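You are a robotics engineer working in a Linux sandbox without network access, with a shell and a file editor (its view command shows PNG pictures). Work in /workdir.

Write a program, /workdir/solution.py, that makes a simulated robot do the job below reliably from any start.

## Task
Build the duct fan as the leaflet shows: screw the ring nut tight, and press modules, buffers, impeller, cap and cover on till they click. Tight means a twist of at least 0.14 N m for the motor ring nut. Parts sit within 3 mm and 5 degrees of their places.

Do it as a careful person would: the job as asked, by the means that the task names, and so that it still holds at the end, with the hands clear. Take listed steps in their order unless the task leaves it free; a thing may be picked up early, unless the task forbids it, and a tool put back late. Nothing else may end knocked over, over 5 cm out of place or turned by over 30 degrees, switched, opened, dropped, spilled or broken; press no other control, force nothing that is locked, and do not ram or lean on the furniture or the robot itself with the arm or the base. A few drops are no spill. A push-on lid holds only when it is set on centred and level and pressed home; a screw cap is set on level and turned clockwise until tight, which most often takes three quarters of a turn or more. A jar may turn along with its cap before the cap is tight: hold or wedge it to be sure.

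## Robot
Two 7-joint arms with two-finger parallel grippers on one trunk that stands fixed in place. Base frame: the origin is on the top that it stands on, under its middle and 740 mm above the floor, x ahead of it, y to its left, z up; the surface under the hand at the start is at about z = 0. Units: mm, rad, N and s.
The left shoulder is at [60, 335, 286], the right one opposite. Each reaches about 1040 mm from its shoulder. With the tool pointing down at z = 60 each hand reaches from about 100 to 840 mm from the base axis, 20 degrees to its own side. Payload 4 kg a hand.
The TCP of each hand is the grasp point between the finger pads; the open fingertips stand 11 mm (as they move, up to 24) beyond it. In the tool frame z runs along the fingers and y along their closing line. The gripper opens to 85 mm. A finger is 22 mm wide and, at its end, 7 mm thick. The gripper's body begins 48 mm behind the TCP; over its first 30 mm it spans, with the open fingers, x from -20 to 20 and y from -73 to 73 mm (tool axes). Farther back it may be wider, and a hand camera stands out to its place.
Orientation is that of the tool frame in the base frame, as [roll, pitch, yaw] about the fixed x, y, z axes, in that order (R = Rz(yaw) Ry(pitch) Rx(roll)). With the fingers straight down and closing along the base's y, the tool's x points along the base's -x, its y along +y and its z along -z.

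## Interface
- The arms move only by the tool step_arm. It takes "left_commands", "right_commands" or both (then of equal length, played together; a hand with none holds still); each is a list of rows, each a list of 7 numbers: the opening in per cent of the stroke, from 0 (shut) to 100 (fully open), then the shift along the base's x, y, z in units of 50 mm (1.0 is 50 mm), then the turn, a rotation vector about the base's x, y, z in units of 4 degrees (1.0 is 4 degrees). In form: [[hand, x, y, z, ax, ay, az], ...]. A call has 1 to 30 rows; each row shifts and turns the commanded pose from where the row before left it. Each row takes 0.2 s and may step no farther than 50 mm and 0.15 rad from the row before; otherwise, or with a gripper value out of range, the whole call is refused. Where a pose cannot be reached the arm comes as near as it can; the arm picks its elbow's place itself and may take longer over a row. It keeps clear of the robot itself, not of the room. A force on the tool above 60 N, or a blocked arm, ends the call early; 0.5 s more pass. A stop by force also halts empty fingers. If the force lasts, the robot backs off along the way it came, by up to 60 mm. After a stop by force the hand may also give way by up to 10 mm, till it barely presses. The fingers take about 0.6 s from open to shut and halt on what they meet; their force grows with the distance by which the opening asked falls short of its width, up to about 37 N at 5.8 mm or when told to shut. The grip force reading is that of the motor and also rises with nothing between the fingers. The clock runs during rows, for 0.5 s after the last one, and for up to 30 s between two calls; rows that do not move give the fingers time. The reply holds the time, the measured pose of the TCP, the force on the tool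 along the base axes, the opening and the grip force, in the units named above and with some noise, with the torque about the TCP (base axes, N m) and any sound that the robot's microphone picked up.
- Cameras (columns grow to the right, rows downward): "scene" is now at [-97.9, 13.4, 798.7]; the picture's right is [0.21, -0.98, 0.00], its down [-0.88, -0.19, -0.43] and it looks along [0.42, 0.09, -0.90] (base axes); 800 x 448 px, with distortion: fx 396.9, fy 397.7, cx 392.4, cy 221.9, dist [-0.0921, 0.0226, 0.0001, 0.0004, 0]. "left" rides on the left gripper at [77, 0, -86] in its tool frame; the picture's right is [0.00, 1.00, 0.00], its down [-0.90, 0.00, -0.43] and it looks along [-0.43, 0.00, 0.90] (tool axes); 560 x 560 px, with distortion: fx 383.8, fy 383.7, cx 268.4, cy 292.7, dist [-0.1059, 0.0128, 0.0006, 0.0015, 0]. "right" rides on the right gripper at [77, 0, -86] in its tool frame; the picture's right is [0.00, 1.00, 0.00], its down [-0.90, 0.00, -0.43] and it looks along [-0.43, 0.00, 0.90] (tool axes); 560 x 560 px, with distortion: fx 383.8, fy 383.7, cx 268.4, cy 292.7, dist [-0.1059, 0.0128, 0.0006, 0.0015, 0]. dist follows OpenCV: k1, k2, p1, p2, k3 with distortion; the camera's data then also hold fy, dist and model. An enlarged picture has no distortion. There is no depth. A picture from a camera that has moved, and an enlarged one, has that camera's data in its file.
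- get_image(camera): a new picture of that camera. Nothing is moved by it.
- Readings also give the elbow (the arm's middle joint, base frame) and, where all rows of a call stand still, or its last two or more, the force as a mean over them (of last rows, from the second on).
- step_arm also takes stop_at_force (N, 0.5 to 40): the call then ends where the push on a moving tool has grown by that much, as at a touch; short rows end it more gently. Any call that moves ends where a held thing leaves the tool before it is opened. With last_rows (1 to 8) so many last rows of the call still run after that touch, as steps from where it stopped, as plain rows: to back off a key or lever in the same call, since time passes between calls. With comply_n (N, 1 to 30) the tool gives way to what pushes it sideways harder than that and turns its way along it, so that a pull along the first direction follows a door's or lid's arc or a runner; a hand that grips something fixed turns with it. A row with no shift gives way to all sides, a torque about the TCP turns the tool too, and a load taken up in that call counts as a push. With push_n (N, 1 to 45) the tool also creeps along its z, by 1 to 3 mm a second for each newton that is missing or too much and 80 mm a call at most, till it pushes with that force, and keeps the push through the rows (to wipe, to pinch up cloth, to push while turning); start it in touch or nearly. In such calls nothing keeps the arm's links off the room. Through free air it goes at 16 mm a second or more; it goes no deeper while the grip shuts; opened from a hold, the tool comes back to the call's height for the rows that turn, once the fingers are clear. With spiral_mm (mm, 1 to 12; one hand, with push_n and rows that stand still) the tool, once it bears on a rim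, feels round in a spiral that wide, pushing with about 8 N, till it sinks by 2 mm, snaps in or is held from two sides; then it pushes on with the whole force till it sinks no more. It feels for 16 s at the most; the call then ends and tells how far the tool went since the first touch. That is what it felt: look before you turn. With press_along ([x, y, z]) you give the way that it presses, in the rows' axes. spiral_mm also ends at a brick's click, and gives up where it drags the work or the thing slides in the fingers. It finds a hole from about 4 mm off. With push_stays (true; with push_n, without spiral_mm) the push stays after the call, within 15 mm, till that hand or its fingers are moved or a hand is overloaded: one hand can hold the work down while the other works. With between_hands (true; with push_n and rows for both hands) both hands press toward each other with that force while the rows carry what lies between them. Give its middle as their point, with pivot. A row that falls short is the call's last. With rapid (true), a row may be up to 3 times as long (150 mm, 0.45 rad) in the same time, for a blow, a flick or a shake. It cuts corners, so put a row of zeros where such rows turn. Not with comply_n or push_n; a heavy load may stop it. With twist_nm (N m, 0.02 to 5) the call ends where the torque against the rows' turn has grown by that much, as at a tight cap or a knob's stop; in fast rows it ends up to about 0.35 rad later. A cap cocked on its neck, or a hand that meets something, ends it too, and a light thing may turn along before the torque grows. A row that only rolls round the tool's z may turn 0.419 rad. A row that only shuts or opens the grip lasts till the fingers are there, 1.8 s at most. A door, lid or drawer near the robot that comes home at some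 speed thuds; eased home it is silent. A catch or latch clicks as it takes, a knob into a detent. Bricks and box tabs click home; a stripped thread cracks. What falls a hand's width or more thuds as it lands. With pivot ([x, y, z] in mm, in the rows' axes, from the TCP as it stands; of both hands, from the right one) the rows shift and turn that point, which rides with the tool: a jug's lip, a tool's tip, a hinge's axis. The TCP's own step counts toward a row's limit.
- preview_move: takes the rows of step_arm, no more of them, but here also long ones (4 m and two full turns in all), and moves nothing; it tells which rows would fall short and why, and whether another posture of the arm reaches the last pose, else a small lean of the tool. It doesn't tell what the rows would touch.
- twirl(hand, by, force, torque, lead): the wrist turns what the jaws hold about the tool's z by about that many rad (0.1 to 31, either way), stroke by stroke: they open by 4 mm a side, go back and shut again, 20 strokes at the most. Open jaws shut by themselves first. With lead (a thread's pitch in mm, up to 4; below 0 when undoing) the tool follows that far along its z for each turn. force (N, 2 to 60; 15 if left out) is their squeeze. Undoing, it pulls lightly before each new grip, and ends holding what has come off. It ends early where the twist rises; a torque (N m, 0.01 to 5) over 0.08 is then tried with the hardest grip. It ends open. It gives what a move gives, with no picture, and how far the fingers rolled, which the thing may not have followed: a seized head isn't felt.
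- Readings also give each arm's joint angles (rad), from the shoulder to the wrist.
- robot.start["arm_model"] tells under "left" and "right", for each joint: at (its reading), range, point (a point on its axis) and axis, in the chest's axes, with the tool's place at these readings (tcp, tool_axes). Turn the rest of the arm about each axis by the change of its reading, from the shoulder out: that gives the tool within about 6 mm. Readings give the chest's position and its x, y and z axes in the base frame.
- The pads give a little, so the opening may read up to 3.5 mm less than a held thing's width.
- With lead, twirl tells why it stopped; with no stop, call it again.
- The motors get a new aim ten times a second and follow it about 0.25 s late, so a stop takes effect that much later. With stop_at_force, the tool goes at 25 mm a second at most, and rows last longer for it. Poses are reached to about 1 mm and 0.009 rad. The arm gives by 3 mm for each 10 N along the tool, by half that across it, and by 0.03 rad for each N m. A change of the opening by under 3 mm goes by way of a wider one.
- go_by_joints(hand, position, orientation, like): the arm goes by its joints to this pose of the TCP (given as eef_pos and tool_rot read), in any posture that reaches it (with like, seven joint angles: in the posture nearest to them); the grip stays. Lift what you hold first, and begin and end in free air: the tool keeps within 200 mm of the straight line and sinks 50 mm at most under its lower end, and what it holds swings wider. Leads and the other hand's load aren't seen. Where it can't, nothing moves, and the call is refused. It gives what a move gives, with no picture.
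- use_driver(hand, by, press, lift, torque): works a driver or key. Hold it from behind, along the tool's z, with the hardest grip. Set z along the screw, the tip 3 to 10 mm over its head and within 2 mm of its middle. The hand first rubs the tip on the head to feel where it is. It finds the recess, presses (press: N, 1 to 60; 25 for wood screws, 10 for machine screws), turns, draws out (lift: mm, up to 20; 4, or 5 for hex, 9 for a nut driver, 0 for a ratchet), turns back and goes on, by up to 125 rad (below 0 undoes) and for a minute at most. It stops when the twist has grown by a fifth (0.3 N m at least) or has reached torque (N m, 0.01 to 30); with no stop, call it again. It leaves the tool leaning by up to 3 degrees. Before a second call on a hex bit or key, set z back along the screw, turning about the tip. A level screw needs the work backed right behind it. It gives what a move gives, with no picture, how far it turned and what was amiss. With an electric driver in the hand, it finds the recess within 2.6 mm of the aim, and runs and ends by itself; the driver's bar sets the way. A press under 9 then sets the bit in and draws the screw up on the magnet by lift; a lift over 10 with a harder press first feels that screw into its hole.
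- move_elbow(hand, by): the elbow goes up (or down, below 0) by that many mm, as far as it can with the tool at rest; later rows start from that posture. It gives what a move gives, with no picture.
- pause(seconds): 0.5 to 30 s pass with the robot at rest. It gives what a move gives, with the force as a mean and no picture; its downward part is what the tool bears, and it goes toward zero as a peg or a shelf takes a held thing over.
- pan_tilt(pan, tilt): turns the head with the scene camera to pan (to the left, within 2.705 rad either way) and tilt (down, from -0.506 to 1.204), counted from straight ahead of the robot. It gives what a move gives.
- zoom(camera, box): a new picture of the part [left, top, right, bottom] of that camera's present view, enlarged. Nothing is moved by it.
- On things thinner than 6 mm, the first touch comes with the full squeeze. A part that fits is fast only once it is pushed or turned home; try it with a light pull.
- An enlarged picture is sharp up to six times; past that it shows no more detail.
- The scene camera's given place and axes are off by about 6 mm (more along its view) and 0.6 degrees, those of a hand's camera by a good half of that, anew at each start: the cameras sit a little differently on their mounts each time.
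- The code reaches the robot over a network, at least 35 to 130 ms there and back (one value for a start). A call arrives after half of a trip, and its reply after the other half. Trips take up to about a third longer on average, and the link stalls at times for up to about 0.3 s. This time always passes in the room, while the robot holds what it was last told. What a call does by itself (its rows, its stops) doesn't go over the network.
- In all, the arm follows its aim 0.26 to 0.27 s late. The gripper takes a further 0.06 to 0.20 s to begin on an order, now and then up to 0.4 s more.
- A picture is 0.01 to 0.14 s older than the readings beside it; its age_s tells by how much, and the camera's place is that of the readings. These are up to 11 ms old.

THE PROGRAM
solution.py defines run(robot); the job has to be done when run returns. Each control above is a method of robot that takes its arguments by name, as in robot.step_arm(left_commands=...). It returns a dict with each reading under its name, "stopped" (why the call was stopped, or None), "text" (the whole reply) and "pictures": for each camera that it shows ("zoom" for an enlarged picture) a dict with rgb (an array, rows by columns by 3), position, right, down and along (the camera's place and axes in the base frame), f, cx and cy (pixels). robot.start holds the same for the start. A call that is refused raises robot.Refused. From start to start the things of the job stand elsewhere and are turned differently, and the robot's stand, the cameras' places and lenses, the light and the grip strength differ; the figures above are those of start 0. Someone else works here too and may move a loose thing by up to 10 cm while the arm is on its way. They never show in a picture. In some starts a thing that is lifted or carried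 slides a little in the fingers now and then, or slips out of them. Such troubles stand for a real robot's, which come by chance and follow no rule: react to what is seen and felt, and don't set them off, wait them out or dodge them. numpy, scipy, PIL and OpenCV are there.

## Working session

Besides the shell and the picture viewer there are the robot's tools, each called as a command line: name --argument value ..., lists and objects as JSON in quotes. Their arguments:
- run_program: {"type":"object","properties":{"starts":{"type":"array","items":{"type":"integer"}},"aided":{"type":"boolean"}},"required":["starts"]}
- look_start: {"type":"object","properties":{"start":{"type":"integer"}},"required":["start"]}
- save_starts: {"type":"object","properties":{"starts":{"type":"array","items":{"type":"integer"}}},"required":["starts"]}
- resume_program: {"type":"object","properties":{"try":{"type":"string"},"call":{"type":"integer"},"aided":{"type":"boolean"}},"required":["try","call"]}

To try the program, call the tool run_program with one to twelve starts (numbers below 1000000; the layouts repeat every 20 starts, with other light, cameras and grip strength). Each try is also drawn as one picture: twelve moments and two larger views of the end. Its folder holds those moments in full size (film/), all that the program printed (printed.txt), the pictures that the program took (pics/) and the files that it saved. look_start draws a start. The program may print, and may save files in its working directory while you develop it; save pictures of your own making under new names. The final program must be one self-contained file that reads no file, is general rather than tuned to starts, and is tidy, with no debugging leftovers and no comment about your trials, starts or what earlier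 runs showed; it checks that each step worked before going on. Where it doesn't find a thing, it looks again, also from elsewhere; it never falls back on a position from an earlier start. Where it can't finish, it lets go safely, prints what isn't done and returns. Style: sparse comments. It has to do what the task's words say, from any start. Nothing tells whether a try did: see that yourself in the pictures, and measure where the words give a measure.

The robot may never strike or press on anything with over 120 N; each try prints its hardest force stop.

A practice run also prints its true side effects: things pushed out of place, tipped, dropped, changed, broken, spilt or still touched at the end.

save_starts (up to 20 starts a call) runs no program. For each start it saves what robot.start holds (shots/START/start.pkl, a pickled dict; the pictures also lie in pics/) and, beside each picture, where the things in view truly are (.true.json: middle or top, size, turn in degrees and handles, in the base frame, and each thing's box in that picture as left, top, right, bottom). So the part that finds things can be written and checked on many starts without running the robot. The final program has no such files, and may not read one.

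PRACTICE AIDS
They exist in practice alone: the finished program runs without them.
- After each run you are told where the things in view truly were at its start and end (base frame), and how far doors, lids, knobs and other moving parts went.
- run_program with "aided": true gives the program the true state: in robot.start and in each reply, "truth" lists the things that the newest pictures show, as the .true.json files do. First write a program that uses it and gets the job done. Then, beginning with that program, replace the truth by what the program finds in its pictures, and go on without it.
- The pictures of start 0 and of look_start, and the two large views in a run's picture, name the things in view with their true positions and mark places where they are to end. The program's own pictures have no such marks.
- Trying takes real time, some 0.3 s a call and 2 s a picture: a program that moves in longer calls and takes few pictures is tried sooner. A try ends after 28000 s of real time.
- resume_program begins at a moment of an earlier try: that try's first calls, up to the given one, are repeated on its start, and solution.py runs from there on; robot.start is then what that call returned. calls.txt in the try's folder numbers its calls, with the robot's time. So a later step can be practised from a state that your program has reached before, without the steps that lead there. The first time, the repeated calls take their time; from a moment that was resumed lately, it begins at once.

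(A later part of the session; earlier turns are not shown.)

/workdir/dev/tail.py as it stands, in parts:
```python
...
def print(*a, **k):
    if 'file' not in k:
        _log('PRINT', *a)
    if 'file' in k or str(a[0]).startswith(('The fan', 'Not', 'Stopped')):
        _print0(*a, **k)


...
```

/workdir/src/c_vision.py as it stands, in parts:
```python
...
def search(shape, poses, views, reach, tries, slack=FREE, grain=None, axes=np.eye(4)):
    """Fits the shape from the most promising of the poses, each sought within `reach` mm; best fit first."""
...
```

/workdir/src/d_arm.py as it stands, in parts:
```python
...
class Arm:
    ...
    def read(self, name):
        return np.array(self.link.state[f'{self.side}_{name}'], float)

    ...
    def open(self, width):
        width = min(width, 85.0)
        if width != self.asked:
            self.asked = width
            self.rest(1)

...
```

View /workdir/runs/040_start127/film.png

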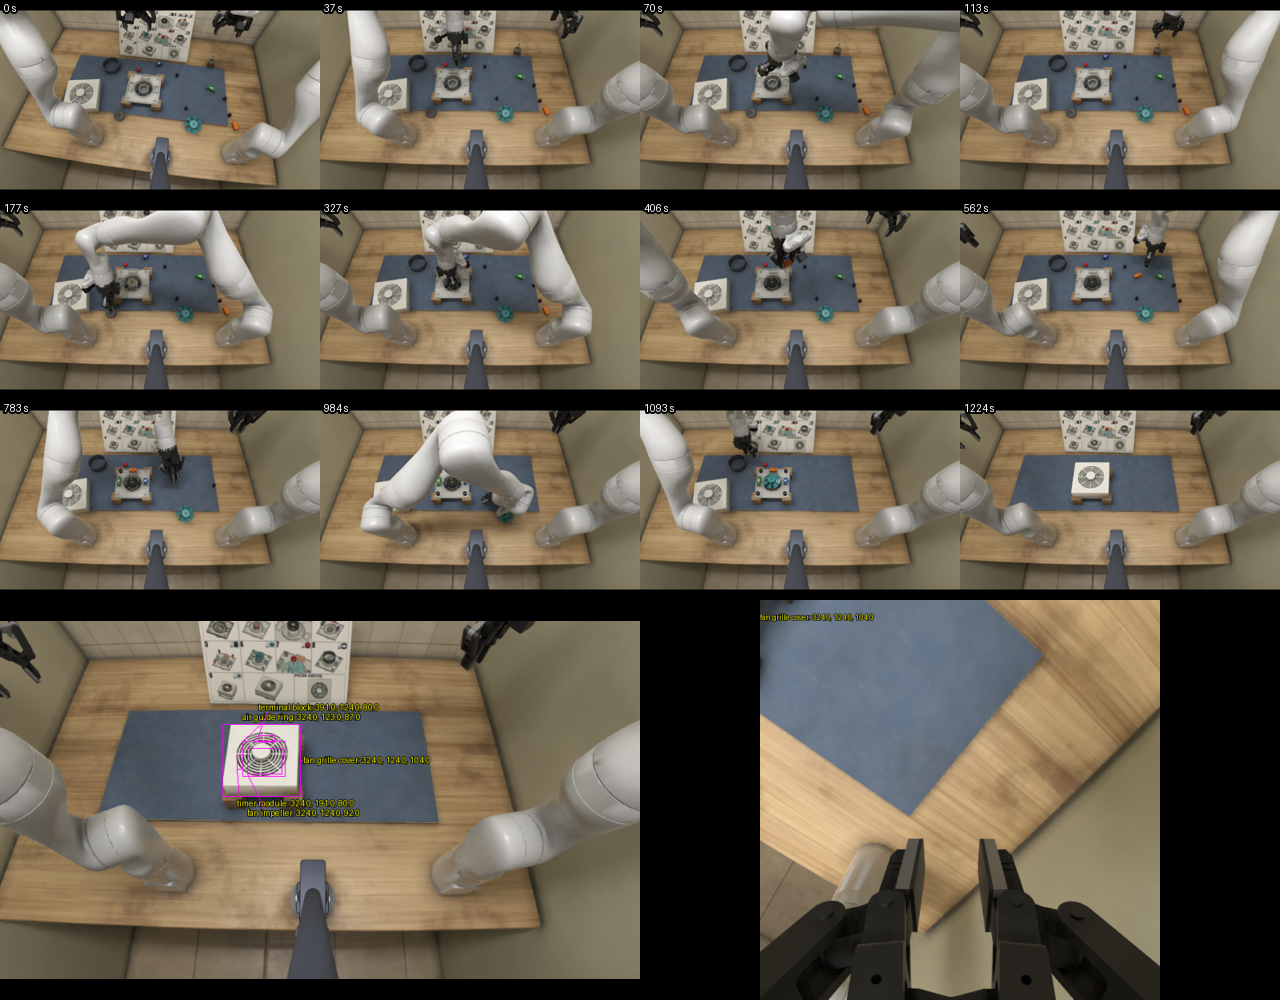

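```bash
cd /workdir; awk -F'[][ ]+' '$2>=186 && $2<=225' runs/040_start125/log.txt | cut -c1-230; echo ......; awk -F'[][ ]+' '$2>=508 && $2<=545' runs/040_start125/log.txt | cut -c1-260
```

```text
[ 186 t= 450.8 cpu=   57]     step_arm left {'rows': '1 open 26 d [0. 0. 0.] r [0. 0. 0.]'} -> pos [341.7 -24.1 101.3] F [ 0.  -0.5 -0.2] Tz -0.02 open 25.5 q3/7 -0.033 0.651  
[ 186 t= 450.8 cpu=   57] CHECK_FIT 
[ 187 t= 451.8 cpu=   57]     step_arm left {'rows': '2 open 26 d [ 0.    0.   37.42] r [-0.  0. -0.]'} -> pos [343.  -23.8 138.2] F [-0.6  0.6  0.2] Tz 0.02 open 25.5 q3/7 -0.04 0.654  
[ 187 t= 451.8 cpu=   57] MEASURE_HOUSING 
[ 188 t= 451.8 cpu=   57]     zoom {'camera': 'left', 'box': [158, 64, 560, 466]}
[ 188 t= 451.8 cpu=   58] = housing True left sup 0.48 ev 66 d026_housing [274.26 -24.69   0.01] [ 0.   -0.01  0.37] [[275.0, -25.0, 44.0]]
[ 189 t= 451.8 cpu=   58]     zoom {'camera': 'left', 'box': [215, 240, 346, 372]}
[ 189 t= 451.8 cpu=   58] = check terminal block seen True latched True sup 0.62 ev 50 d027_check_terminal_block [ 0.47  0.46 -0.17] 0.8 mid [340.92 -23.74  79.24] lean 0.8 err [-1.08  1.26 -0.76] true tilt 0
[ 189 t= 451.8 cpu=   58] FIT_ONE ============================== humidity module MB 333
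[ 190 t= 456.2 cpu=   58]     go_by_joints left {'hand': 'left', 'position': '[375. 406. 390.]'} -> pos [374.4 406.1 390.1] F [ 0.5 -0.2  0.5] Tz -0.01 open 25.5 q3/7 0.103 0.016  
[ 190 t= 456.2 cpu=   58] INSPECT humidity module
[ 191 t= 458.5 cpu=   58]     go_by_joints right {'hand': 'right', 'position': '[ 357. -491.  134.]'} -> pos [ 357.4 -490.8  133.3] F [ 0.3  1.1 -0.6] Tz 0.02 open 34.0 q3/7 0.003 0.38  
[ 192 t= 459.6 cpu=   58]     pause {'seconds': 0.5}
[ 193 t= 459.6 cpu=   58]     zoom {'camera': 'right', 'box': [172, 114, 345, 287]}
[ 194 t= 461.4 cpu=   58]     go_by_joints right {'hand': 'right', 'position': '[ 318. -446.  128.]'} -> pos [ 318.7 -446.2  127.6] F [-0.1 -0.3  0.4] Tz 0.04 open 34.0 q3/7 -0.003 0.567  
[ 195 t= 462.4 cpu=   58]     pause {'seconds': 0.5}
[ 196 t= 462.4 cpu=   58]     zoom {'camera': 'right', 'box': [277, 111, 456, 290]}
[ 196 t= 462.4 cpu=   61] = inspected True right humidity module sup 0.76 ev 184 d028_inspect_humidity_module mid [ 350.68 -485.14   17.16] lean 23.7 err [ 0.68 -0.14  0.16] true tilt 24
[ 196 t= 462.4 cpu=   61] best_grasp 0.7 s
[ 197 t= 469.7 cpu=   61]     go_by_joints right {'hand': 'right', 'position': '[ 350. -488.  142.]'} -> pos [ 350.2 -487.9  142.3] F [-0.3 -0.9  0.2] Tz 0.0 open 34.0 q3/7 0.019 -0.41  
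[ 198 t= 469.7 cpu=   62]     preview right every row is in reach
[ 198 t= 469.7 cpu=   62] TAKE humidity module right cost 5.4 width 18 opening 34 tool lean 24 held lean 0 [ 6.    0.   32.05]
[ 199 t= 474.3 cpu=   62]     step_arm right {'stop_at_force': 5, 'rows': '19 open 34 d [  0.     0.   -73.31] r [ 0.  0. -0.]'} -> pos [ 350.2 -488.4   68.3] F [ 0.1 -0.3 -0.2] Tz 0.02 open 34.0 q3/7 0.003 -0.326  
[ 200 t= 474.3 cpu=   62]     zoom {'camera': 'right', 'box': [196, 223, 323, 350]}
[ 201 t= 475.6 cpu=   62]     step_arm right {'rows': '2 open 34 d [-0.25  0.52  0.  ] r [ 0.   -0.    0.04]'} -> pos [ 349.6 -487.3   68.6] F [ 0.1 -0.8 -0.4] Tz 0.03 open 34.0 q3/7 0.003 -0.325  
[ 202 t= 477.8 cpu=   62]     step_arm right {'stop_at_force': 4, 'rows': '8 open 34 d [  0.   0. -30.] r [-0.  0.  0.]'} -> pos [ 349.1 -487.3   36.1] F [-0.6  0.1 -0.1] Tz 0.0 open 34.0 q3/7 -0.009 -0.284  
[ 203 t= 479.1 cpu=   62]     step_arm right {'rows': '1 open 0 d [0. 0. 0.] r [0. 0. 0.]'} -> pos [ 349.2 -486.9   36.1] F [-0.8  0.5 -0.4] Tz 0.0 open 17.9 q3/7 -0.009 -0.286  
[ 203 t= 479.1 cpu=   62] = taken sup 0.75 ev 78 d029_take_humidity_module
[ 204 t= 480.9 cpu=   62]     step_arm right {'rows': '6 open 0 d [  0.     0.   115.06] r [ 0. -0.  0.]'} -> pos [ 349.8 -487.6  152.4] F [0.  0.3 0.7] Tz -0.03 open 17.9 q3/7 0.04 -0.412  
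[ 204 t= 480.9 cpu=   62] MEASURE_LOAD 
[ 205 t= 480.9 cpu=   62]     zoom {'camera': 'right', 'box': [173, 280, 325, 432]}
[ 205 t= 480.9 cpu=   62] = load humidity module sup 0.65 ev 59 d030_load_humidity_module in tool [ 5.74  0.27 29.6 ] 0.0 alt 0.65/0.67 [-0.56 -0.26  1.27] 0.7 mid [ 351.01 -484.95  133.44] lean 23.8 err [0.01 1.05 0.44] true tilt
[ 205 t= 480.9 cpu=   62] AIM 
[ 205 t= 480.9 cpu=   62] aim TROUBLE the right arm cannot get there
[ 205 t= 480.9 cpu=   62] PRINT Trying again: the right arm cannot get there.
[ 205 t= 480.9 cpu=   62] PUT_ASIDE 
[ 206 t= 483.8 cpu=   63]     go_by_joints right {'hand': 'right', 'position': '[ 397. -530.  145.]'} -> pos [ 397.2 -530.   144.5] F [-0.2 -0.4  0.6] Tz 0.01 open 17.9 q3/7 0.03 -0.494  
[ 207 t= 489.9 cpu=   63]     step_arm right {'stop_at_force': 4, 'rows': '27 open 0 d [   0.    0. -107.] r [ 0. -0.  0.]'} -> pos [ 398.1 -529.1   35.7] F [ 0.1  0.2 -0.2] Tz 0.02 open 17.9 q3/7 0.03 -0.485  
[ 208 t= 492.1 cpu=   63]     step_arm right {'stop_at_force': 2.5, 'rows': '11 open 0 d [  0.   0. -16.] r [-0. -0. -0.]'} -> pos [ 397.7 -529.4   28.3] F [ 0.4 -0.1  0.6] Tz 0.0 open 17.9 q3/7 0.03 -0.482 STOP  8 (right hand): t
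[ 209 t= 493.4 cpu=   63]     step_arm right {'rows': '1 open 26 d [0. 0. 0.] r [0. 0. 0.]'} -> pos [ 397.7 -529.4   28.3] F [-0.6  0.4  0.3] Tz 0.03 open 25.5 q3/7 0.03 -0.482  
[ 210 t= 495.2 cpu=   63]     step_arm right {'rows': '6 open 26 d [  0.     0.   110.44] r [-0. -0. -0.]'} -> pos [ 397.4 -527.9  138.6] F [ 0.   0.  -0.2] Tz 0.02 open 25.5 q3/7 0.051 -0.492  
[ 210 t= 495.2 cpu=   63] INSPECT humidity module
[ 211 t= 497.6 cpu=   63]     go_by_joints right {'hand': 'right', 'position': '[ 408. -539.  127.]'} -> pos [ 408.3 -537.8  127.7] F [0.2 0.2 0.2] Tz 0.0 open 25.5 q3/7 -0.023 -0.003  
[ 212 t= 498.7 cpu=   63]     pause {'seconds': 0.5}
[ 213 t= 498.7 cpu=   63]     zoom {'camera': 'right', 'box': [173, 116, 341, 284]}
[ 214 t= 501.7 cpu=   63]     go_by_joints right {'hand': 'right', 'position': '[ 408. -530.  127.]'} -> pos [ 407.5 -530.2  127.2] F [ 0.8 -0.1 -0.4] Tz 0.0 open 25.5 q3/7 -0.005 0.672  
[ 215 t= 502.8 cpu=   63]     pause {'seconds': 0.5}
[ 216 t= 502.8 cpu=   63]     zoom {'camera': 'right', 'box': [177, 117, 346, 285]}
[ 216 t= 502.8 cpu=   63] = inspected True right humidity module sup 0.84 ev 204 d031_inspect_humidity_module mid [ 401.08 -534.77   11.35] lean 0.0 err [ 0.08  0.23 -0.65] true tilt 0
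[ 216 t= 502.8 cpu=   64] best_grasp 0.4 s
[ 217 t= 505.1 cpu=   64]     step_arm right {'rows': '1 open 34 d [0. 0. 0.] r [0. 0. 0.]'} -> pos [ 407.5 -530.3  127.1] F [ 0.4 -0.5 -0.1] Tz -0.01 open 33.8 q3/7 -0.005 0.672  
[ 218 t= 509.3 cpu=   64]     go_by_joints right {'hand': 'right', 'position': '[ 401. -535.  138.]'} -> pos [ 400.7 -534.6  138.6] F [0.5 0.5 0. ] Tz -0.02 open 33.8 q3/7 0.031 -0.483  
[ 219 t= 509.3 cpu=   64]     preview right every row is in reach
[ 219 t= 509.3 cpu=   64] TAKE humidity module right cost 0.9 width 18 opening 34 tool lean 0 held lean 0 [ 0.    0.   34.05]
[ 220 t= 513.9 cpu=   64]     step_arm right {'stop_at_force': 5, 'rows': '19 open 34 d [  0.     0.   -73.93] r [ 0.  0. -0.]'} -> pos [ 401.1 -533.5   64.3] F [ 0.8 -0.1  0.4] Tz 0.0 open 33.8 q3/7 0.031 -0.473  
[ 221 t= 513.9 cpu=   64]     zoom {'camera': 'right', 'box': [194, 258, 317, 381]}
[ 222 t= 515.1 cpu=   64]     step_arm right {'rows': '2 open 34 d [0.03 0.19 0.01] r [ 0.   -0.   -0.17]'} -> pos [ 401.1 -534.9   64.3] F [ 0.3 -0.1  0.1] Tz 0.03 open 33.8 q3/7 0.031 -0.471  
[ 223 t= 517.4 cpu=   64]     step_arm right {'stop_at_force': 4, 'rows': '8 open 34 d [  0.   0. -30.] r [-0. -0.  0.]'} -> pos [ 401.7 -535.    33.7] F [-1.  -0.1 -0.8] Tz 0.0 open 33.8 q3/7 0.03 -0.466  
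[ 224 t= 518.6 cpu=   64]     step_arm right {'rows': '1 open 0 d [0. 0. 0.] r [0. 0. 0.]'} -> pos [ 401.9 -534.9   33.7] F [0.7 0.6 0.2] Tz 0.01 open 18.3 q3/7 0.03 -0.466  
[ 224 t= 518.6 cpu=   64] = taken sup 0.77 ev 84 d032_take_humidity_module
[ 225 t= 520.5 cpu=   64]     step_arm right {'rows': '6 open 0 d [  0.     0.   115.05] r [-0. -0.  0.]'} -> pos [ 401.7 -535.2  150.1] F [-0.1  0.5 -0.2] Tz 0.0 open 18.3 q3/7 0.052 -0.473  
[ 225 t= 520.5 cpu=   64] MEASURE_LOAD 
......
[ 508 t= 991.0 cpu=  102]     zoom {'camera': 'right', 'box': [0, 163, 287, 451]}
[ 508 t= 991.0 cpu=  102] = check air guide ring seen True latched False sup 0.56 ev 30 d099_check_air_guide_ring [-1.06  0.35 -0.06] 0.7 mid [273.56 -23.77  86.21] lean 0.7 err [-0.44  0.23 -0.79] true tilt 0
[ 508 t= 991.0 cpu=  102] FIT_ONE ============================== cover MB 333
[ 509 t= 995.8 cpu=  102]     go_by_joints right {'hand': 'right', 'position': '[ 353. -454.  390.]'} -> pos [ 353.6 -453.7  390.3] F [ 0.2  0.1 -0.7] Tz -0.01 open 12.9 q3/7 0.099 0.021  
[ 509 t= 995.8 cpu=  102] INSPECT cover
[ 510 t= 997.5 cpu=  102]     go_by_joints left {'hand': 'left', 'position': '[268. 358. 363.]'} -> pos [268.2 358.  362.3] F [-0.1  0.3 -0.8] Tz -0.01 open 31.8 q3/7 0.002 -0.093  
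[ 511 t= 998.6 cpu=  102]     pause {'seconds': 0.5}
[ 512 t= 998.6 cpu=  102]     zoom {'camera': 'left', 'box': [158, 86, 381, 309]}
[ 513 t=1001.9 cpu=  102]     go_by_joints left {'hand': 'left', 'position': '[283. 237. 339.]'} -> pos [283.7 237.  338.8] F [ 0.2 -0.5 -0.7] Tz 0.01 open 31.8 q3/7 -0.152 0.644  
[ 514 t=1003.0 cpu=  102]     pause {'seconds': 0.5}
[ 515 t=1003.0 cpu=  102]     zoom {'camera': 'left', 'box': [157, 75, 382, 301]}
[ 515 t=1003.0 cpu=  103] = inspected True left cover sup 0.70 ev 141 d100_inspect_cover mid [253.48 349.58  44.  ] lean 0.0 err [-0.52  0.58 -1.  ] true tilt 0
[ 515 t=1003.0 cpu=  104] best_grasp 1.1 s
[ 516 t=1007.8 cpu=  104]     go_by_joints left {'hand': 'left', 'position': '[326.  -1. 165.]'} -> pos [326.2  -1.1 164.6] F [ 0.1 -0.4  0.2] Tz 0.0 open 31.8 q3/7 -0.04 0.955  
[ 517 t=1008.9 cpu=  104]     pause {'seconds': 0.5}
[ 517 t=1008.9 cpu=  104] MEASURE_HOUSING 
[ 518 t=1008.9 cpu=  104]     zoom {'camera': 'left', 'box': [126, 0, 539, 412]}
[ 518 t=1008.9 cpu=  105] = housing True left sup 0.48 ev 46 d101_housing [273.6  -23.93   0.1 ] [ 0.01 -0.   -0.07] [[274.0, -24.0, 44.0]]
[ 519 t=1010.9 cpu=  105]     step_arm left {'rows': '1 open 60 d [0. 0. 0.] r [0. 0. 0.]'} -> pos [326.2  -1.1 164.6] F [-0.4  0.2  0.6] Tz 0.01 open 60.7 q3/7 -0.04 0.955  
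[ 520 t=1014.4 cpu=  105]     go_by_joints left {'hand': 'left', 'position': '[261. 349. 137.]'} -> pos [260.8 349.1 136.7] F [-0.6  0.7  0.3] Tz -0.03 open 60.7 q3/7 0.01 0.056  
[ 521 t=1014.4 cpu=  105]     preview left every row is in reach
[ 521 t=1014.4 cpu=  105] TAKE cover left cost 7.9 width 44 opening 60 tool lean 32 held lean 32 [37.44 -0.   73.86]
[ 522 t=1015.9 cpu=  105]     step_arm left {'stop_at_force': 5, 'rows': '4 open 60 d [  0.     0.   -15.25] r [-0.  0. -0.]'} -> pos [260.5 349.9 122.5] F [-0.9 -0.1  0.4] Tz -0.01 open 60.7 q3/7 0.01 0.054  
[ 523 t=1015.9 cpu=  105]     zoom {'camera': 'left', 'box': [0, 0, 560, 560]}
[ 524 t=1017.5 cpu=  105]     step_arm left {'rows': '2 open 60 d [-0.35 -0.61  0.7 ] r [0.1  0.08 0.02]'} -> pos [260.6 348.5 123.6] F [-0.1  0.4 -0.6] Tz 0.01 open 60.7 q3/7 0.01 0.052  
[ 525 t=1019.7 cpu=  105]     step_arm left {'stop_at_force': 4, 'rows': '8 open 60 d [  0.   0. -30.] r [-0. -0.  0.]'} -> pos [260.3 348.7  92.1] F [ 0.4 -0.7 -1.2] Tz 0.0 open 60.7 q3/7 0.01 0.049  
[ 526 t=1021.5 cpu=  105]     step_arm left {'rows': '1 open 0 d [0. 0. 0.] r [0. 0. 0.]'} -> pos [260.1 348.7  92. ] F [ 0.  -1.  -0.1] Tz 0.03 open 41.9 q3/7 0.01 0.049  
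[ 526 t=1021.5 cpu=  105] = taken sup 0.65 ev 46 d102_take_cover
[ 527 t=1023.5 cpu=  105]     step_arm left {'rows': '5 open 0 d [  0.     0.   105.38] r [ 0. -0.  0.]'} -> pos [261.  346.5 197.3] F [-0.4  0.4  0.1] Tz -0.04 open 0.0 q3/7 0.005 0.058 STOP  5 (left hand): the held thing left the tool 
[ 527 t=1023.5 cpu=  105] PRINT Trying again: the part is not between the fingers.
[ 528 t=1024.8 cpu=  105]     step_arm left {'rows': '1 open 8 d [0. 0. 0.] r [0. 0. 0.]'} -> pos [261.  346.5 197.2] F [-0.3  1.1  0. ] Tz -0.01 open 7.9 q3/7 0.005 0.058  
[ 528 t=1024.8 cpu=  105] INSPECT cover
[ 529 t=1027.1 cpu=  105]     go_by_joints left {'hand': 'left', 'position': '[269. 423. 356.]'} -> pos [269.4 423.6 356.3] F [ 0.  -0.8  0.7] Tz 0.0 open 7.9 q3/7 0.047 0.466  
[ 530 t=1028.2 cpu=  105]     pause {'seconds': 0.5}
[ 531 t=1028.2 cpu=  105]     zoom {'camera': 'left', 'box': [227, 79, 458, 310]}
[ 532 t=1031.0 cpu=  105]     go_by_joints left {'hand': 'left', 'position': '[191. 302. 356.]'} -> pos [190.5 302.2 355.4] F [0.8 0.8 0. ] Tz 0.0 open 7.9 q3/7 0.002 0.901  
[ 533 t=1032.1 cpu=  105]     pause {'seconds': 0.5}
[ 534 t=1032.1 cpu=  105]     zoom {'camera': 'left', 'box': [89, 86, 312, 309]}
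[ 534 t=1032.1 cpu=  106] = inspected True left cover sup 0.78 ev 168 d103_inspect_cover mid [252.29 348.95  44.  ] lean 0.0 err [-0.71 -0.05 -1.  ] true tilt 0
[ 534 t=1032.1 cpu=  107] best_grasp 1.2 s
[ 535 t=1036.1 cpu=  107]     go_by_joints left {'hand': 'left', 'position': '[375. 406. 390.]'} -> pos [374.9 406.1 390.5] F [-0.6  0.9 -0.9] Tz 0.0 open 7.9 q3/7 0.073 0.545  
[ 536 t=1039.9 cpu=  107]     go_by_joints right {'hand': 'right', 'position': '[321. -54. 162.]'} -> pos [320.7 -53.5 161.4] F [-0.5  0.2  0. ] Tz 0.02 open 12.9 q3/7 -0.021 0.888  
[ 537 t=1041.0 cpu=  107]     pause {'seconds': 0.5}
[ 537 t=1041.0 cpu=  107] MEASURE_HOUSING 
[ 538 t=1041.0 cpu=  108]     zoom {'camera': 'right', 'box': [0, 0, 413, 413]}
[ 538 t=1041.0 cpu=  108] = housing True right sup 0.44 ev 39 d104_housing [274.6  -23.89  -0.12] [0.   0.04 0.02] [[274.0, -24.0, 44.0]]
[ 539 t=1043.1 cpu=  108]     step_arm right {'rows': '1 open 60 d [0. 0. 0.] r [0. 0. 0.]'} -> pos [321.  -53.8 161.6] F [-0.5 -0.9 -0.3] Tz 0.0 open 59.9 q3/7 -0.021 0.888  
[ 540 t=1046.5 cpu=  108]     go_by_joints right {'hand': 'right', 'position': '[177.  16. 306.]'} -> pos [177.6  15.8 306.2] F [ 0.1 -0.5 -0.1] Tz 0.01 open 59.9 q3/7 -0.017 1.759  
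[ 541 t=1050.1 cpu=  108]     go_by_joints right {'hand': 'right', 'position': '[250. 348. 135.]'} -> pos [249.8 348.5 134.8] F [1.1 0.4 0.3] Tz -0.03 open 59.9 q3/7 -0.028 1.972  
[ 542 t=1050.1 cpu=  108]     preview right every row is in reach
[ 542 t=1050.1 cpu=  108] TAKE cover right cost 8.0 width 44 opening 60 tool lean 8 held lean 8 [ 9.05 -0.   81.1 ]
[ 543 t=1051.7 cpu=  108]     step_arm right {'stop_at_force': 5, 'rows': '4 open 60 d [  0.     0.   -14.53] r [0. 0. 0.]'} -> pos [248.7 348.1 120.6] F [0.1 0.2 0.1] Tz -0.01 open 59.9 q3/7 -0.03 1.965  
[ 544 t=1051.7 cpu=  108]     zoom {'camera': 'right', 'box': [11, 0, 560, 549]}
[ 545 t=1052.9 cpu=  108]     step_arm right {'rows': '2 open 60 d [ 1.16 -0.14  0.06] r [ 0.02 -0.    0.05]'} -> pos [250.7 348.1 120.6] F [-0.1  0.7 -0.1] Tz 0.01 open 59.9 q3/7 -0.03 1.967  
```

```bash
cd /workdir; for f in runs/0{2,3,4}*/log.txt; do python3 - "$f" <<'E'
import sys,re
L=open(sys.argv[1]).read().splitlines()
hs=[l for l in L if '] housing [' in l]
for i,l in enumerate(L):
    if 'left the tool' in l or ('PRINT Trying again: the part is not between' in l and not any('left the tool' in x for x in L[i-3:i])):
        take=[x for x in L[:i] if 'TAKE ' in x][-1]
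        t0=float(re.search(r't=\s*([\d.]+)',[x for x in L[:i] if '= taken' in x][-1]).group(1)); t1=float(re.search(r't=\s*([\d.]+)',l).group(1))
        ll=l if 'pos [' in l else [x for x in L[:i] if 'pos [' in x][-1]
        print(sys.argv[1][5:-8], take.split('TAKE ')[1].split(' cost')[0], f'dt {t1-t0:.1f}', ll.split(']',1)[1].split()[0], re.search(r'pos (\[.*?\])',ll).group(1), hs[0].split('housing')[1] if hs else '', L[-1][-25:])
E
done
```

```text
027_start41 timer module left dt 11.4 step_arm [ 130.7 -216.1   99.1]  [324.83  20.31   0.  ] ap, air guide ring, cover
027_start41 timer module left dt 2.9 step_arm [ 160.3 -185.4  141.7]  [324.83  20.31   0.  ] ap, air guide ring, cover
027_start47 humidity module left dt 11.2 go_by_joints [ 407.7 -100.3  143.9]  [322.51 117.08   0.  ] ] PRINT The fan is built.
027_start47 rubber buffer right dt 7.2 go_by_joints [323.8 117.6 180.8]  [322.51 117.08   0.  ] ] PRINT The fan is built.
027_start47 air guide ring left dt 3.6 go_by_joints [501.9 301.4 255.5]  [322.51 117.08   0.  ] ] PRINT The fan is built.
028_start41 motor left dt 1.7 step_arm [521.  109.6 191.6]  [324.82  20.31   0.  ] ap, air guide ring, cover
028_start45 timer module right dt 5.7 go_by_joints [415.6 -90.  158.6]  [291.18 -34.15   0.  ] ] PRINT The fan is built.
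034_start41 motor left dt 1.8 step_arm [521.1 109.8 191.4]  [324.88  20.36   0.  ] ap, air guide ring, cover
034_start41 timer module left dt 8.0 go_by_joints [553.6 551.2 140.3]  [324.88  20.36   0.  ] ap, air guide ring, cover
034_start73 humidity module left dt 1.6 step_arm [197.4  -3.4 154. ]  [325.51  19.07   0.  ] ] PRINT The fan is built.
034_start73 humidity module right dt 11.8 go_by_joints [ 517.8 -312.5  151.6]  [325.51  19.07   0.  ] ] PRINT The fan is built.
034_start73 rubber buffer left dt 4.6 go_by_joints [ 341.8 -208.1  161.2]  [325.51  19.07   0.  ] ] PRINT The fan is built.
034_start73 cover left dt 2.3 step_arm [325.3 409.4 195.7]  [325.51  19.07   0.  ] ] PRINT The fan is built.
034_start77 timer module right dt 4.7 go_by_joints [ 454.6 -107.7  152.2]  [323.52  44.45   0.  ] ] PRINT The fan is built.
035_start103 shaft cap left dt 4.3 go_by_joints [344.1 223.3 156. ]  [314.61 219.01   0.  ] ] PRINT The fan is built.
035_start41 timer module left dt 8.2 go_by_joints [521.2 562.2 141.3]  [324.87  20.27   0.  ] ap, air guide ring, cover
036_start108 rubber buffer left dt 5.1 go_by_joints [256.1 -58.4 144.1]  [318.67 125.42   0.  ] ] PRINT The fan is built.
036_start108 rubber buffer right dt 4.7 go_by_joints [ 265.2 -136.3  233.7]  [318.67 125.42   0.  ] ] PRINT The fan is built.
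036_start108 impeller right dt 2.2 step_arm [ 489.1 -182.7  151.7]  [318.67 125.42   0.  ] ] PRINT The fan is built.
036_start108 cover left dt 2.4 step_arm [238.8 448.9 198. ]  [318.67 125.42   0.  ] ] PRINT The fan is built.
036_start113 motor left dt 1.8 step_arm [ 167.8 -255.3  193.8]  [322.58  21.99   0.  ] ] PRINT The fan is built.
036_start41 rubber buffer left dt 2.3 step_arm [580.6 564.4 147. ]  [324.88  20.36   0.  ] ] PRINT The fan is built.
036_start41 rubber buffer left dt 4.9 go_by_joints [565.8 228.  156. ]  [324.88  20.36   0.  ] ] PRINT The fan is built.
038_start109 timer module left dt 5.8 go_by_joints [550.5 281.8 137.8]  [321.52  31.69   0.  ] ] PRINT The fan is built.
038_start112 air guide ring left dt 4.3 go_by_joints [462.4  45.8 258.6]  [337.85  27.5    0.  ] ] PRINT The fan is built.
038_start112 cover left dt 2.0 step_arm [316.8 441.  197.1]  [337.85  27.5    0.  ] ] PRINT The fan is built.
040_start125 cover left dt 2.0 step_arm [261.  346.5 197.3]  [280.75 -28.81   0.  ] ] PRINT The fan is built.
040_start126 ring nut left dt 267.2 step_arm [324.   26.5 108.7]  [324.77  18.27   0.  ] ] PRINT The fan is built.
040_start126 rubber buffer right dt 1.8 step_arm [ 242.5 -450.2  146.4]  [324.77  18.27   0.  ] ] PRINT The fan is built.
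040_start126 rubber buffer right dt 6.9 go_by_joints [ 525.9 -498.5  133.1]  [324.77  18.27   0.  ] ] PRINT The fan is built.
040_start127 terminal block left dt 2.2 step_arm [ 356.1 -123.   139.7]  [321.59 125.41   0.  ] ] PRINT The fan is built.
040_start127 rubber buffer right dt 5.0 go_by_joints [424.5 -93.1 158.9]  [321.59 125.41   0.  ] ] PRINT The fan is built.Traceback (most recent call last):
  File "<stdin>", line 7, in <module>
IndexError: list index out of range
Traceback (most recent call last):
  File "<stdin>", line 7, in <module>
IndexError: list index out of range
```

```bash
cd /workdir; awk -F'[][ ]+' '$2>=72 && $2<=150' runs/040_start126/log.txt | grep -v -E 'zoom|pause' | cut -c1-420
```

```text
[  72 t= 137.1 cpu=   28]     step_arm right {'stop_at_force': 4, 'rows': '6 open 0 d [ -0.14   0.03 -11.89] r [ 0.    0.   -0.02]'} -> pos [324.1  24.6 142.2] F [ 1.1  0.6 -2.6] Tz 0.02 open 5.8 q3/7 -0.031 0.099  
[  72 t= 137.1 cpu=   28] INSERT 
[  73 t= 143.5 cpu=   28]     step_arm right {'stop_at_force': 4, 'rows': '26 open 0 d [  0.     0.   -37.59] r [ 0. -0. -0.]'} -> pos [324.4  25.  107.3] F [-0.3  0.3 -2.2] Tz 0.0 open 5.8 q3/7 -0.033 0.094 STOP  26 (right hand): touch 
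[  74 t= 145.7 cpu=   28]     step_arm right {'push_n': 5, 'rows': '8 open 0 d [0. 0. 0.] r [0. 0. 0.]'} -> pos [324.4  25.2 107.3] F [-0.6 -1.3  3.1] Tz -0.02 open 5.8 q3/7 -0.031 0.094  
[  75 t= 147.4 cpu=   28]     step_arm right {'rows': '1 open 14 d [0. 0. 0.] r [0. 0. 0.]'} -> pos [324.4  25.1 107.3] F [ 0.3 -0.6 -0.6] Tz 0.0 open 14.0 q3/7 -0.033 0.094  
[  75 t= 147.4 cpu=   28] CHECK_FIT 
[  76 t= 148.6 cpu=   28]     step_arm right {'rows': '3 open 14 d [ 0.    0.   48.41] r [-0. -0. -0.]'} -> pos [325.1  25.1 153.9] F [ 0.3 -0.4  0. ] Tz -0.02 open 14.0 q3/7 -0.04 0.096  
[  76 t= 148.6 cpu=   28] MEASURE_HOUSING 
[  77 t= 148.6 cpu=   29] = housing True right sup 0.63 ev 157 d006_housing [324.61  26.09   0.1 ] [ 0.01 -0.   -0.18] [[325.0, 26.0, 44.0]]
[  78 t= 148.6 cpu=   29] = check motor seen True latched False sup 0.72 ev 58 d007_check_motor [-0.04  0.42 -0.16] 0.2 mid [324.31  25.66  72.18] lean 0.2 err [-0.69  0.66 -0.82] true tilt 0
[  78 t= 148.6 cpu=   29] FIT_ONE ============================== ring nut MB 392
[  79 t= 153.3 cpu=   29]     go_by_joints right {'hand': 'right', 'position': '[ 372. -404.  390.]'} -> pos [ 371.3 -404.3  390.1] F [-0.9  0.3 -0.4] Tz 0.01 open 14.0 q3/7 0.063 0.026  
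[  79 t= 153.3 cpu=   29] INSPECT ring nut
[  80 t= 157.8 cpu=   29]     go_by_joints left {'hand': 'left', 'position': '[222. -88. 116.]'} -> pos [221.5 -88.1 115.7] F [-0.1 -0.4  0.7] Tz 0.0 open 85.3 q3/7 -0.038 0.499  
[  83 t= 161.2 cpu=   29]     go_by_joints left {'hand': 'left', 'position': '[ 163. -120.  125.]'} -> pos [ 163.5 -120.   124.8] F [-0.5 -1.  -0.5] Tz 0.0 open 85.3 q3/7 -0.038 0.609  
[  85 t= 162.3 cpu=   29] = inspected True left ring nut sup 0.63 ev 143 d008_inspect_ring_nut mid [ 167.4  -111.34    6.6 ] lean 0.0 err [ 0.4  -0.34 -0.4 ] true tilt 0
[  85 t= 162.3 cpu=   30] best_grasp 0.5 s
[  86 t= 164.3 cpu=   30]     step_arm left {'rows': '1 open 70 d [0. 0. 0.] r [0. 0. 0.]'} -> pos [ 163.8 -119.9  124.8] F [ 0.2 -0.6  0.3] Tz 0.0 open 70.4 q3/7 -0.038 0.609  
[  87 t= 167.7 cpu=   30]     go_by_joints left {'hand': 'left', 'position': '[ 167. -111.  131.]'} -> pos [ 167.  -111.7  130.7] F [-0.2 -0.4 -0.9] Tz -0.02 open 70.4 q3/7 -0.056 1.513  
[  88 t= 167.7 cpu=   30]     preview left every row is in reach
[  88 t= 167.7 cpu=   30] TAKE ring nut left cost 0.6 width 54.5 opening 70.5 tool lean 0 held lean 0 [ 0.   -0.   24.43]
[  89 t= 172.5 cpu=   30]     step_arm left {'stop_at_force': 5, 'rows': '20 open 70 d [  0.     0.   -76.59] r [0. 0. 0.]'} -> pos [ 167.3 -111.6   54.8] F [-0.3 -0.4  0.1] Tz 0.0 open 70.4 q3/7 -0.044 1.504  
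[  91 t= 173.8 cpu=   30]     step_arm left {'rows': '2 open 70 d [0.39 0.36 0.01] r [-0.   -0.01 -0.  ]'} -> pos [ 167.3 -111.6   54.8] F [-0.5 -0.9  0.2] Tz -0.03 open 70.4 q3/7 -0.044 1.504  
[  92 t= 176.0 cpu=   30]     step_arm left {'stop_at_force': 4, 'rows': '8 open 70 d [  0.   0. -30.] r [ 0. -0. -0.]'} -> pos [ 167.7 -111.2   24.8] F [-0.2 -0.2  1.3] Tz -0.01 open 70.4 q3/7 -0.044 1.497  
[  93 t= 177.7 cpu=   30]     step_arm left {'rows': '1 open 0 d [0. 0. 0.] r [0. 0. 0.]'} -> pos [ 167.6 -111.1   24.9] F [ 1.3 -0.8  1.3] Tz -0.04 open 53.9 q3/7 -0.044 1.497  
[  93 t= 177.7 cpu=   30] = taken sup 0.61 ev 67 d009_take_ring_nut
[  94 t= 179.6 cpu=   30]     step_arm left {'rows': '6 open 0 d [  0.    0.  115.1] r [-0.  0. -0.]'} -> pos [ 167.3 -111.5  140.1] F [ 0.2 -0.3 -0.5] Tz 0.01 open 53.9 q3/7 -0.056 1.513  
[  94 t= 179.6 cpu=   30] MEASURE_LOAD 
[  95 t= 179.6 cpu=   30] = load ring nut sup 0.63 ev 67 d010_load_ring_nut in tool [-0.39  0.12 24.89] 0.0 alt 0.63/0.63 [ 0.16  0.01 -0.18] 0.3 mid [ 167.61 -111.58  122.09] lean 0.2 err [0.61 0.42 0.09] true tilt 0
[  95 t= 179.6 cpu=   30] AIM 
[  96 t= 181.9 cpu=   30]     go_by_joints left {'hand': 'left', 'position': '[ 167. -112.  230.]'} -> pos [ 166.7 -112.   230.1] F [ 0.1 -1.  -0.1] Tz -0.04 open 53.9 q3/7 -0.049 1.529  
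[  97 t= 183.9 cpu=   30]     go_by_joints left {'hand': 'left', 'position': '[325.  25. 153.]'} -> pos [325.5  24.9 153.2] F [ 0.  -0.2 -0.6] Tz -0.03 open 53.9 q3/7 -0.005 1.765  
[  98 t= 186.1 cpu=   30]     step_arm left {'stop_at_force': 4, 'rows': '8 open 0 d [  0.   0. -32.] r [ 0.  0. -0.]'} -> pos [324.9  24.9 121.2] F [-0.1  0.2  0.7] Tz 0.02 open 53.9 q3/7 -0.009 1.751  
[  98 t= 186.1 cpu=   30] MEASURE_LOAD 
[  99 t= 186.1 cpu=   31] = load ring nut sup 0.64 ev 70 d011_load_ring_nut in tool [-0.41  0.15 24.89] 0.0 alt 0.64/0.64 [ 0.43  0.02 -0.45] 0.6 mid [324.98  25.2  103.3 ] lean 0.1 err [-0.02  0.2   0.3 ] true tilt 0
[  99 t= 186.1 cpu=   31] MEASURE_HOUSING 
[ 100 t= 186.1 cpu=   31] = housing True left sup 0.57 ev 108 d012_housing [325.1   25.75   0.24] [-0.   -0.01  0.18] [[325.0, 26.0, 44.0]]
[ 101 t= 189.1 cpu=   31]     step_arm left {'stop_at_force': 4, 'rows': '6 open 0 d [ -0.08   0.71 -11.77] r [-0.   -0.01 -0.02]'} -> pos [324.7  26.1 108.9] F [-0.2  0.2  0.2] Tz 0.02 open 53.9 q3/7 -0.012 1.751  
[ 101 t= 189.1 cpu=   31] INSERT 
[ 102 t= 191.7 cpu=   31]     step_arm left {'stop_at_force': 4, 'rows': '15 open 0 d [  0.     0.   -21.78] r [-0.  0. -0.]'} -> pos [324.7  25.   96.7] F [-0.2  0.9  0. ] Tz -0.02 open 53.9 q3/7 -0.014 1.745 STOP  10 (left hand): touch 
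[ 102 t= 191.7 cpu=   31] SCREW 
[ 103 t= 253.4 cpu=   31]     twirl left {'hand': 'left', 'by': 25, 'lead': np.float64(1.5), 'torque': 0.28} -> pos [324.4  25.2  94.8] F [-0.6 -0.4  0.2] Tz 0.02 open 67.9 q3/7 -1.152 2.951  fingers rolled: 14.661 | strokes: 6
[ 104 t= 305.4 cpu=   31]     twirl left {'hand': 'left', 'by': 25, 'lead': np.float64(1.5), 'torque': 0.28} -> pos [324.8  25.7  96.1] F [-0.1 -0.3 -0.2] Tz -0.02 open 66.9 q3/7 -0.606 1.012 STOP the twist at the wrist rose to the torque asked for fingers rolled: 7.854 | strokes: 5
[ 105 t= 321.1 cpu=   31]     twirl left {'hand': 'left', 'by': 25, 'lead': np.float64(1.5), 'torque': 0.28} -> pos [324.6  26.  104.1] F [ 0.5 -1.1  0.3] Tz 0.02 open 5.9 q3/7 -0.623 1.033 STOP the grip shut on nothing fingers rolled: 0.017 | strokes: 1
[ 106 t= 387.5 cpu=   31]     twirl left {'hand': 'left', 'by': 25, 'lead': np.float64(1.5), 'torque': 0.28} -> pos [324.5  25.3 104.9] F [ 0.1 -0.5  0.2] Tz 0.0 open 12.6 q3/7 -0.665 1.103  fingers rolled: 12.671 | strokes: 7
[ 107 t= 443.4 cpu=   31]     twirl left {'hand': 'left', 'by': -31, 'lead': np.float64(-1.5)} -> pos [324.5  25.8 106.1] F [-1.1 -0.5 -0.7] Tz 0.01 open 12.6 q3/7 0.717 -2.197 STOP it turns too hard, or the strokes slip, at about 0.12 N m fingers rolled: -7.086 | strokes: 7
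[ 108 t= 444.9 cpu=   31]     step_arm left {'stop_at_force': 3.2, 'rows': '5 open 0 d [ 0.  0. 10.] r [ 0. -0.  0.]'} -> pos [324.   26.5 108.7] F [-0.9 -0.2 -3.7] Tz 0.0 open 5.8 q3/7 0.721 -2.201 STOP  5 (left hand): touch 
[ 108 t= 444.9 cpu=   31] screw TROUBLE the part is not between the fingers
[ 108 t= 444.9 cpu=   31] insert TROUBLE the part is not between the fingers
[ 108 t= 444.9 cpu=   31] PRINT Trying again: the part is not between the fingers.
[ 109 t= 446.4 cpu=   31]     step_arm left {'rows': '1 open 14 d [0. 0. 0.] r [0. 0. 0.]'} -> pos [324.1  26.5 108.5] F [ 0.1 -0.8  0.1] Tz -0.01 open 14.1 q3/7 0.721 -2.203  
[ 110 t= 447.4 cpu=   31]     step_arm left {'rows': '2 open 14 d [ 0.    0.   30.67] r [ 0. -0. -0.]'} -> pos [324.9  25.5 141. ] F [0.3 0.6 0.5] Tz 0.01 open 14.1 q3/7 0.766 -2.257  
[ 110 t= 447.4 cpu=   31] INSPECT ring nut
[ 111 t= 450.4 cpu=   32]     go_by_joints left {'hand': 'left', 'position': '[302.   3. 201.]'} -> pos [302.6   2.8 201.5] F [ 0.6 -0.4  0.1] Tz 0.03 open 14.1 q3/7 -0.003 -1.74  
[ 114 t= 454.0 cpu=   32]     go_by_joints left {'hand': 'left', 'position': '[316. -63. 173.]'} -> pos [315.2 -63.4 172.2] F [0.8 0.1 1. ] Tz -0.03 open 14.1 q3/7 -0.017 -1.363  
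[ 116 t= 455.1 cpu=   34] = inspected True left ring nut sup 0.55 ev 101 d013_inspect_ring_nut mid [324.2   24.8   72.73] lean 0.0 err [ 0.2  -0.2   0.73] true tilt 0
[ 116 t= 455.1 cpu=   36] best_grasp 2.2 s
[ 117 t= 460.9 cpu=   36]     step_arm left {'rows': '1 open 70 d [0. 0. 0.] r [0. 0. 0.]'} -> pos [316.3 -63.  172.5] F [-0.5  0.6 -0.3] Tz 0.01 open 71.3 q3/7 -0.017 -1.363  
[ 118 t= 462.4 cpu=   36]     go_by_joints left {'hand': 'left', 'position': '[316. -63. 262.]'} -> pos [316.5 -62.6 262.8] F [-0.5 -0.5 -0.2] Tz -0.01 open 71.3 q3/7 -0.012 -1.34  
[ 119 t= 465.9 cpu=   36]     go_by_joints left {'hand': 'left', 'position': '[324.  25. 131.]'} -> pos [323.9  24.2 131.1] F [-0.2  0.1 -0.5] Tz 0.0 open 71.3 q3/7 0.014 -1.634  
[ 120 t= 465.9 cpu=   36]     preview left every row is in reach
[ 120 t= 465.9 cpu=   36] TAKE ring nut left cost 1.4 width 54.5 opening 70.5 tool lean 0 held lean 0 [ 0.   -0.   24.43]
[ 121 t= 467.3 cpu=   36]     step_arm left {'stop_at_force': 5, 'rows': '3 open 70 d [  0.     0.   -10.46] r [ 0.  0. -0.]'} -> pos [324.3  25.2 119.5] F [ 0.3  0.2 -0.3] Tz -0.01 open 71.3 q3/7 0.016 -1.63  
[ 123 t= 468.6 cpu=   36]     step_arm left {'rows': '2 open 70 d [ 0.21 -0.36 -0.  ] r [ 0. -0. -0.]'} -> pos [324.3  23.8 120.2] F [-0.6  0.2  0.4] Tz -0.06 open 71.3 q3/7 0.016 -1.632  
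[ 124 t= 470.8 cpu=   36]     step_arm left {'stop_at_force': 4, 'rows': '8 open 70 d [  0.   0. -30.] r [ 0. -0. -0.]'} -> pos [324.9  24.3  90.4] F [-0.1 -0.1  0.4] Tz 0.01 open 71.3 q3/7 0.016 -1.628  
[ 125 t= 472.4 cpu=   36]     step_arm left {'rows': '1 open 0 d [0. 0. 0.] r [0. 0. 0.]'} -> pos [324.9  24.4  90.6] F [-0.5 -0.7  0.5] Tz 0.01 open 54.6 q3/7 0.016 -1.628  
[ 125 t= 472.4 cpu=   36] = taken sup 0.56 ev 54 d014_take_ring_nut
[ 126 t= 473.5 cpu=   36]     step_arm left {'stop_at_force': 3.2, 'rows': '5 open 0 d [ 0.  0. 10.] r [ 0. -0. -0.]'} -> pos [324.7  24.7  90.6] F [-1.   1.7 -0.5] Tz 0.02 open 54.6 q3/7 0.016 -1.627 STOP  3 (left hand): touch 
[ 126 t= 473.5 cpu=   36] INSERT 
[ 127 t= 474.6 cpu=   36]     step_arm left {'stop_at_force': 4, 'rows': '3 open 0 d [ 0.   0.  -3.9] r [-0. -0.  0.]'} -> pos [324.8  24.5  90.5] F [-0.2 -0.2  0.4] Tz 0.01 open 54.6 q3/7 0.017 -1.627 STOP  2 (left hand): touch 
[ 127 t= 474.6 cpu=   36] SCREW 
[ 128 t= 485.9 cpu=   36]     twirl left {'hand': 'left', 'by': 25, 'lead': np.float64(1.5), 'torque': 0.28} -> pos [325.   25.   90.9] F [ 0.3  1.  -0.4] Tz 0.01 open 68.6 q3/7 0.01 -1.593 STOP the twist at the wrist rose to the torque asked for fingers rolled: 0.017 | strokes: 2
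[ 128 t= 485.9 cpu=   36] = screwed, missing 1.1968287780517386
[ 129 t= 487.1 cpu=   36]     step_arm left {'rows': '1 open 77 d [0. 0. 0.] r [0. 0. 0.]'} -> pos [325.   25.   90.9] F [-0.1  0.1  0.1] Tz 0.01 open 77.6 q3/7 0.01 -1.593  
[ 129 t= 487.1 cpu=   36] CHECK_FIT 
[ 130 t= 488.2 cpu=   36]     step_arm left {'rows': '2 open 77 d [ 0.    0.   37.81] r [ 0.  0. -0.]'} -> pos [324.2  25.2 129.3] F [ 0.4  0.2 -0.3] Tz -0.03 open 77.6 q3/7 0.014 -1.593  
[ 130 t= 488.2 cpu=   36] MEASURE_HOUSING 
[ 131 t= 488.2 cpu=   37] = housing True left sup 0.59 ev 143 d015_housing [324.88  24.51   0.05] [0.02 0.   0.71] [[325.0, 25.0, 44.0]]
[ 132 t= 488.2 cpu=   37] = check ring nut seen True latched False sup 0.55 ev 51 d016_check_ring_nut [-0.22 -0.43  0.25] 0.5 mid [324.7   24.09  71.9 ] lean 0.4 err [-0.3  -0.91 -0.1 ] true tilt 0
[ 132 t= 488.2 cpu=   37] FIT_ONE ============================== terminal block MB 392
[ 133 t= 493.0 cpu=   37]     go_by_joints left {'hand': 'left', 'position': '[359. 457. 390.]'} -> pos [358.3 457.  390.2] F [0.  0.3 0. ] Tz -0.02 open 77.6 q3/7 0.115 -0.503  
[ 133 t= 493.0 cpu=   37] INSPECT terminal block
[ 134 t= 495.8 cpu=   37]     go_by_joints right {'hand': 'right', 'position': '[506. -65. 128.]'} -> pos [505.3 -65.3 127. ] F [ 0.3 -0.3  0.5] Tz 0.01 open 14.0 q3/7 -0.003 0.29  
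[ 137 t= 499.0 cpu=   37]     go_by_joints right {'hand': 'right', 'position': '[433. -28. 128.]'} -> pos [431.9 -27.7 128.2] F [ 0.2 -0.1 -0.4] Tz 0.03 open 14.0 q3/7 -0.019 0.653  
[ 139 t= 500.1 cpu=   37] = inspected True right terminal block sup 0.71 ev 141 d017_inspect_terminal_block mid [489.72  -6.82  20.4 ] lean 0.0 err [-0.28  0.18 -0.6 ] true tilt 0
[ 139 t= 500.1 cpu=   38] best_grasp 0.8 s
[ 140 t= 502.5 cpu=   38]     step_arm right {'rows': '2 open 14 d [ 0.    0.   11.37] r [ 0. -0.  0.]'} -> pos [432.6 -27.6 139.2] F [-0.6  0.3 -1.2] Tz 0.0 open 14.0 q3/7 -0.023 0.653  
[ 141 t= 505.7 cpu=   38]     go_by_joints right {'hand': 'right', 'position': '[ 372. -404.  390.]'} -> pos [ 371.8 -404.3  390.2] F [ 0.1 -0.5  0.2] Tz 0.02 open 14.0 q3/7 0.086 0.023  
[ 142 t= 506.9 cpu=   38]     step_arm left {'rows': '1 open 34 d [0. 0. 0.] r [0. 0. 0.]'} -> pos [358.5 457.  390.2] F [ 0.3 -0.1 -0.6] Tz -0.02 open 34.5 q3/7 0.115 -0.504  
[ 143 t= 510.4 cpu=   38]     go_by_joints left {'hand': 'left', 'position': '[490.  -7. 138.]'} -> pos [489.9  -6.9 137.4] F [ 0.6 -0.2  0.8] Tz 0.03 open 34.5 q3/7 0.003 -0.654  
[ 144 t= 510.4 cpu=   38]     preview left every row is in reach
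[ 144 t= 510.4 cpu=   38] TAKE terminal block left cost 1.0 width 18 opening 34 tool lean 0 held lean 0 [ 0.   -0.   34.05]
[ 145 t= 514.6 cpu=   38]     step_arm left {'stop_at_force': 5, 'rows': '17 open 34 d [  0.     0.   -64.93] r [ 0. -0.  0.]'} -> pos [489.7  -7.   73.1] F [-0.4 -1.1 -0.1] Tz 0.02 open 34.5 q3/7 0.002 -0.654  
[ 147 t= 515.8 cpu=   38]     step_arm left {'rows': '2 open 34 d [-0.23 -0.72 -0.  ] r [-0.    0.    0.22]'} -> pos [490.   -8.2  73.9] F [-0.3 -0.2  0.2] Tz -0.03 open 34.5 q3/7 0.002 -0.656  
[ 148 t= 518.2 cpu=   38]     step_arm left {'stop_at_force': 4, 'rows': '8 open 34 d [  0.   0. -30.] r [ 0. -0. -0.]'} -> pos [489.4  -7.2  41.9] F [ 0.1 -1.3  0.1] Tz 0.0 open 34.5 q3/7 0.005 -0.661  
[ 149 t= 519.3 cpu=   38]     step_arm left {'rows': '1 open 0 d [0. 0. 0.] r [0. 0. 0.]'} -> pos [489.5  -7.2  42.1] F [ 1.  -0.1  0. ] Tz -0.01 open 17.8 q3/7 0.005 -0.661  
[ 149 t= 519.3 cpu=   38] = taken sup 0.66 ev 61 d018_take_terminal_block
[ 150 t= 520.9 cpu=   38]     step_arm left {'rows': '5 open 0 d [  0.     0.   106.07] r [ 0. -0. -0.]'} -> pos [489.7  -8.1 149.8] F [-0.2 -0.8  0. ] Tz -0.02 open 17.8 q3/7 0.007 -0.663  
[ 150 t= 520.9 cpu=   38] MEASURE_LOAD 
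```

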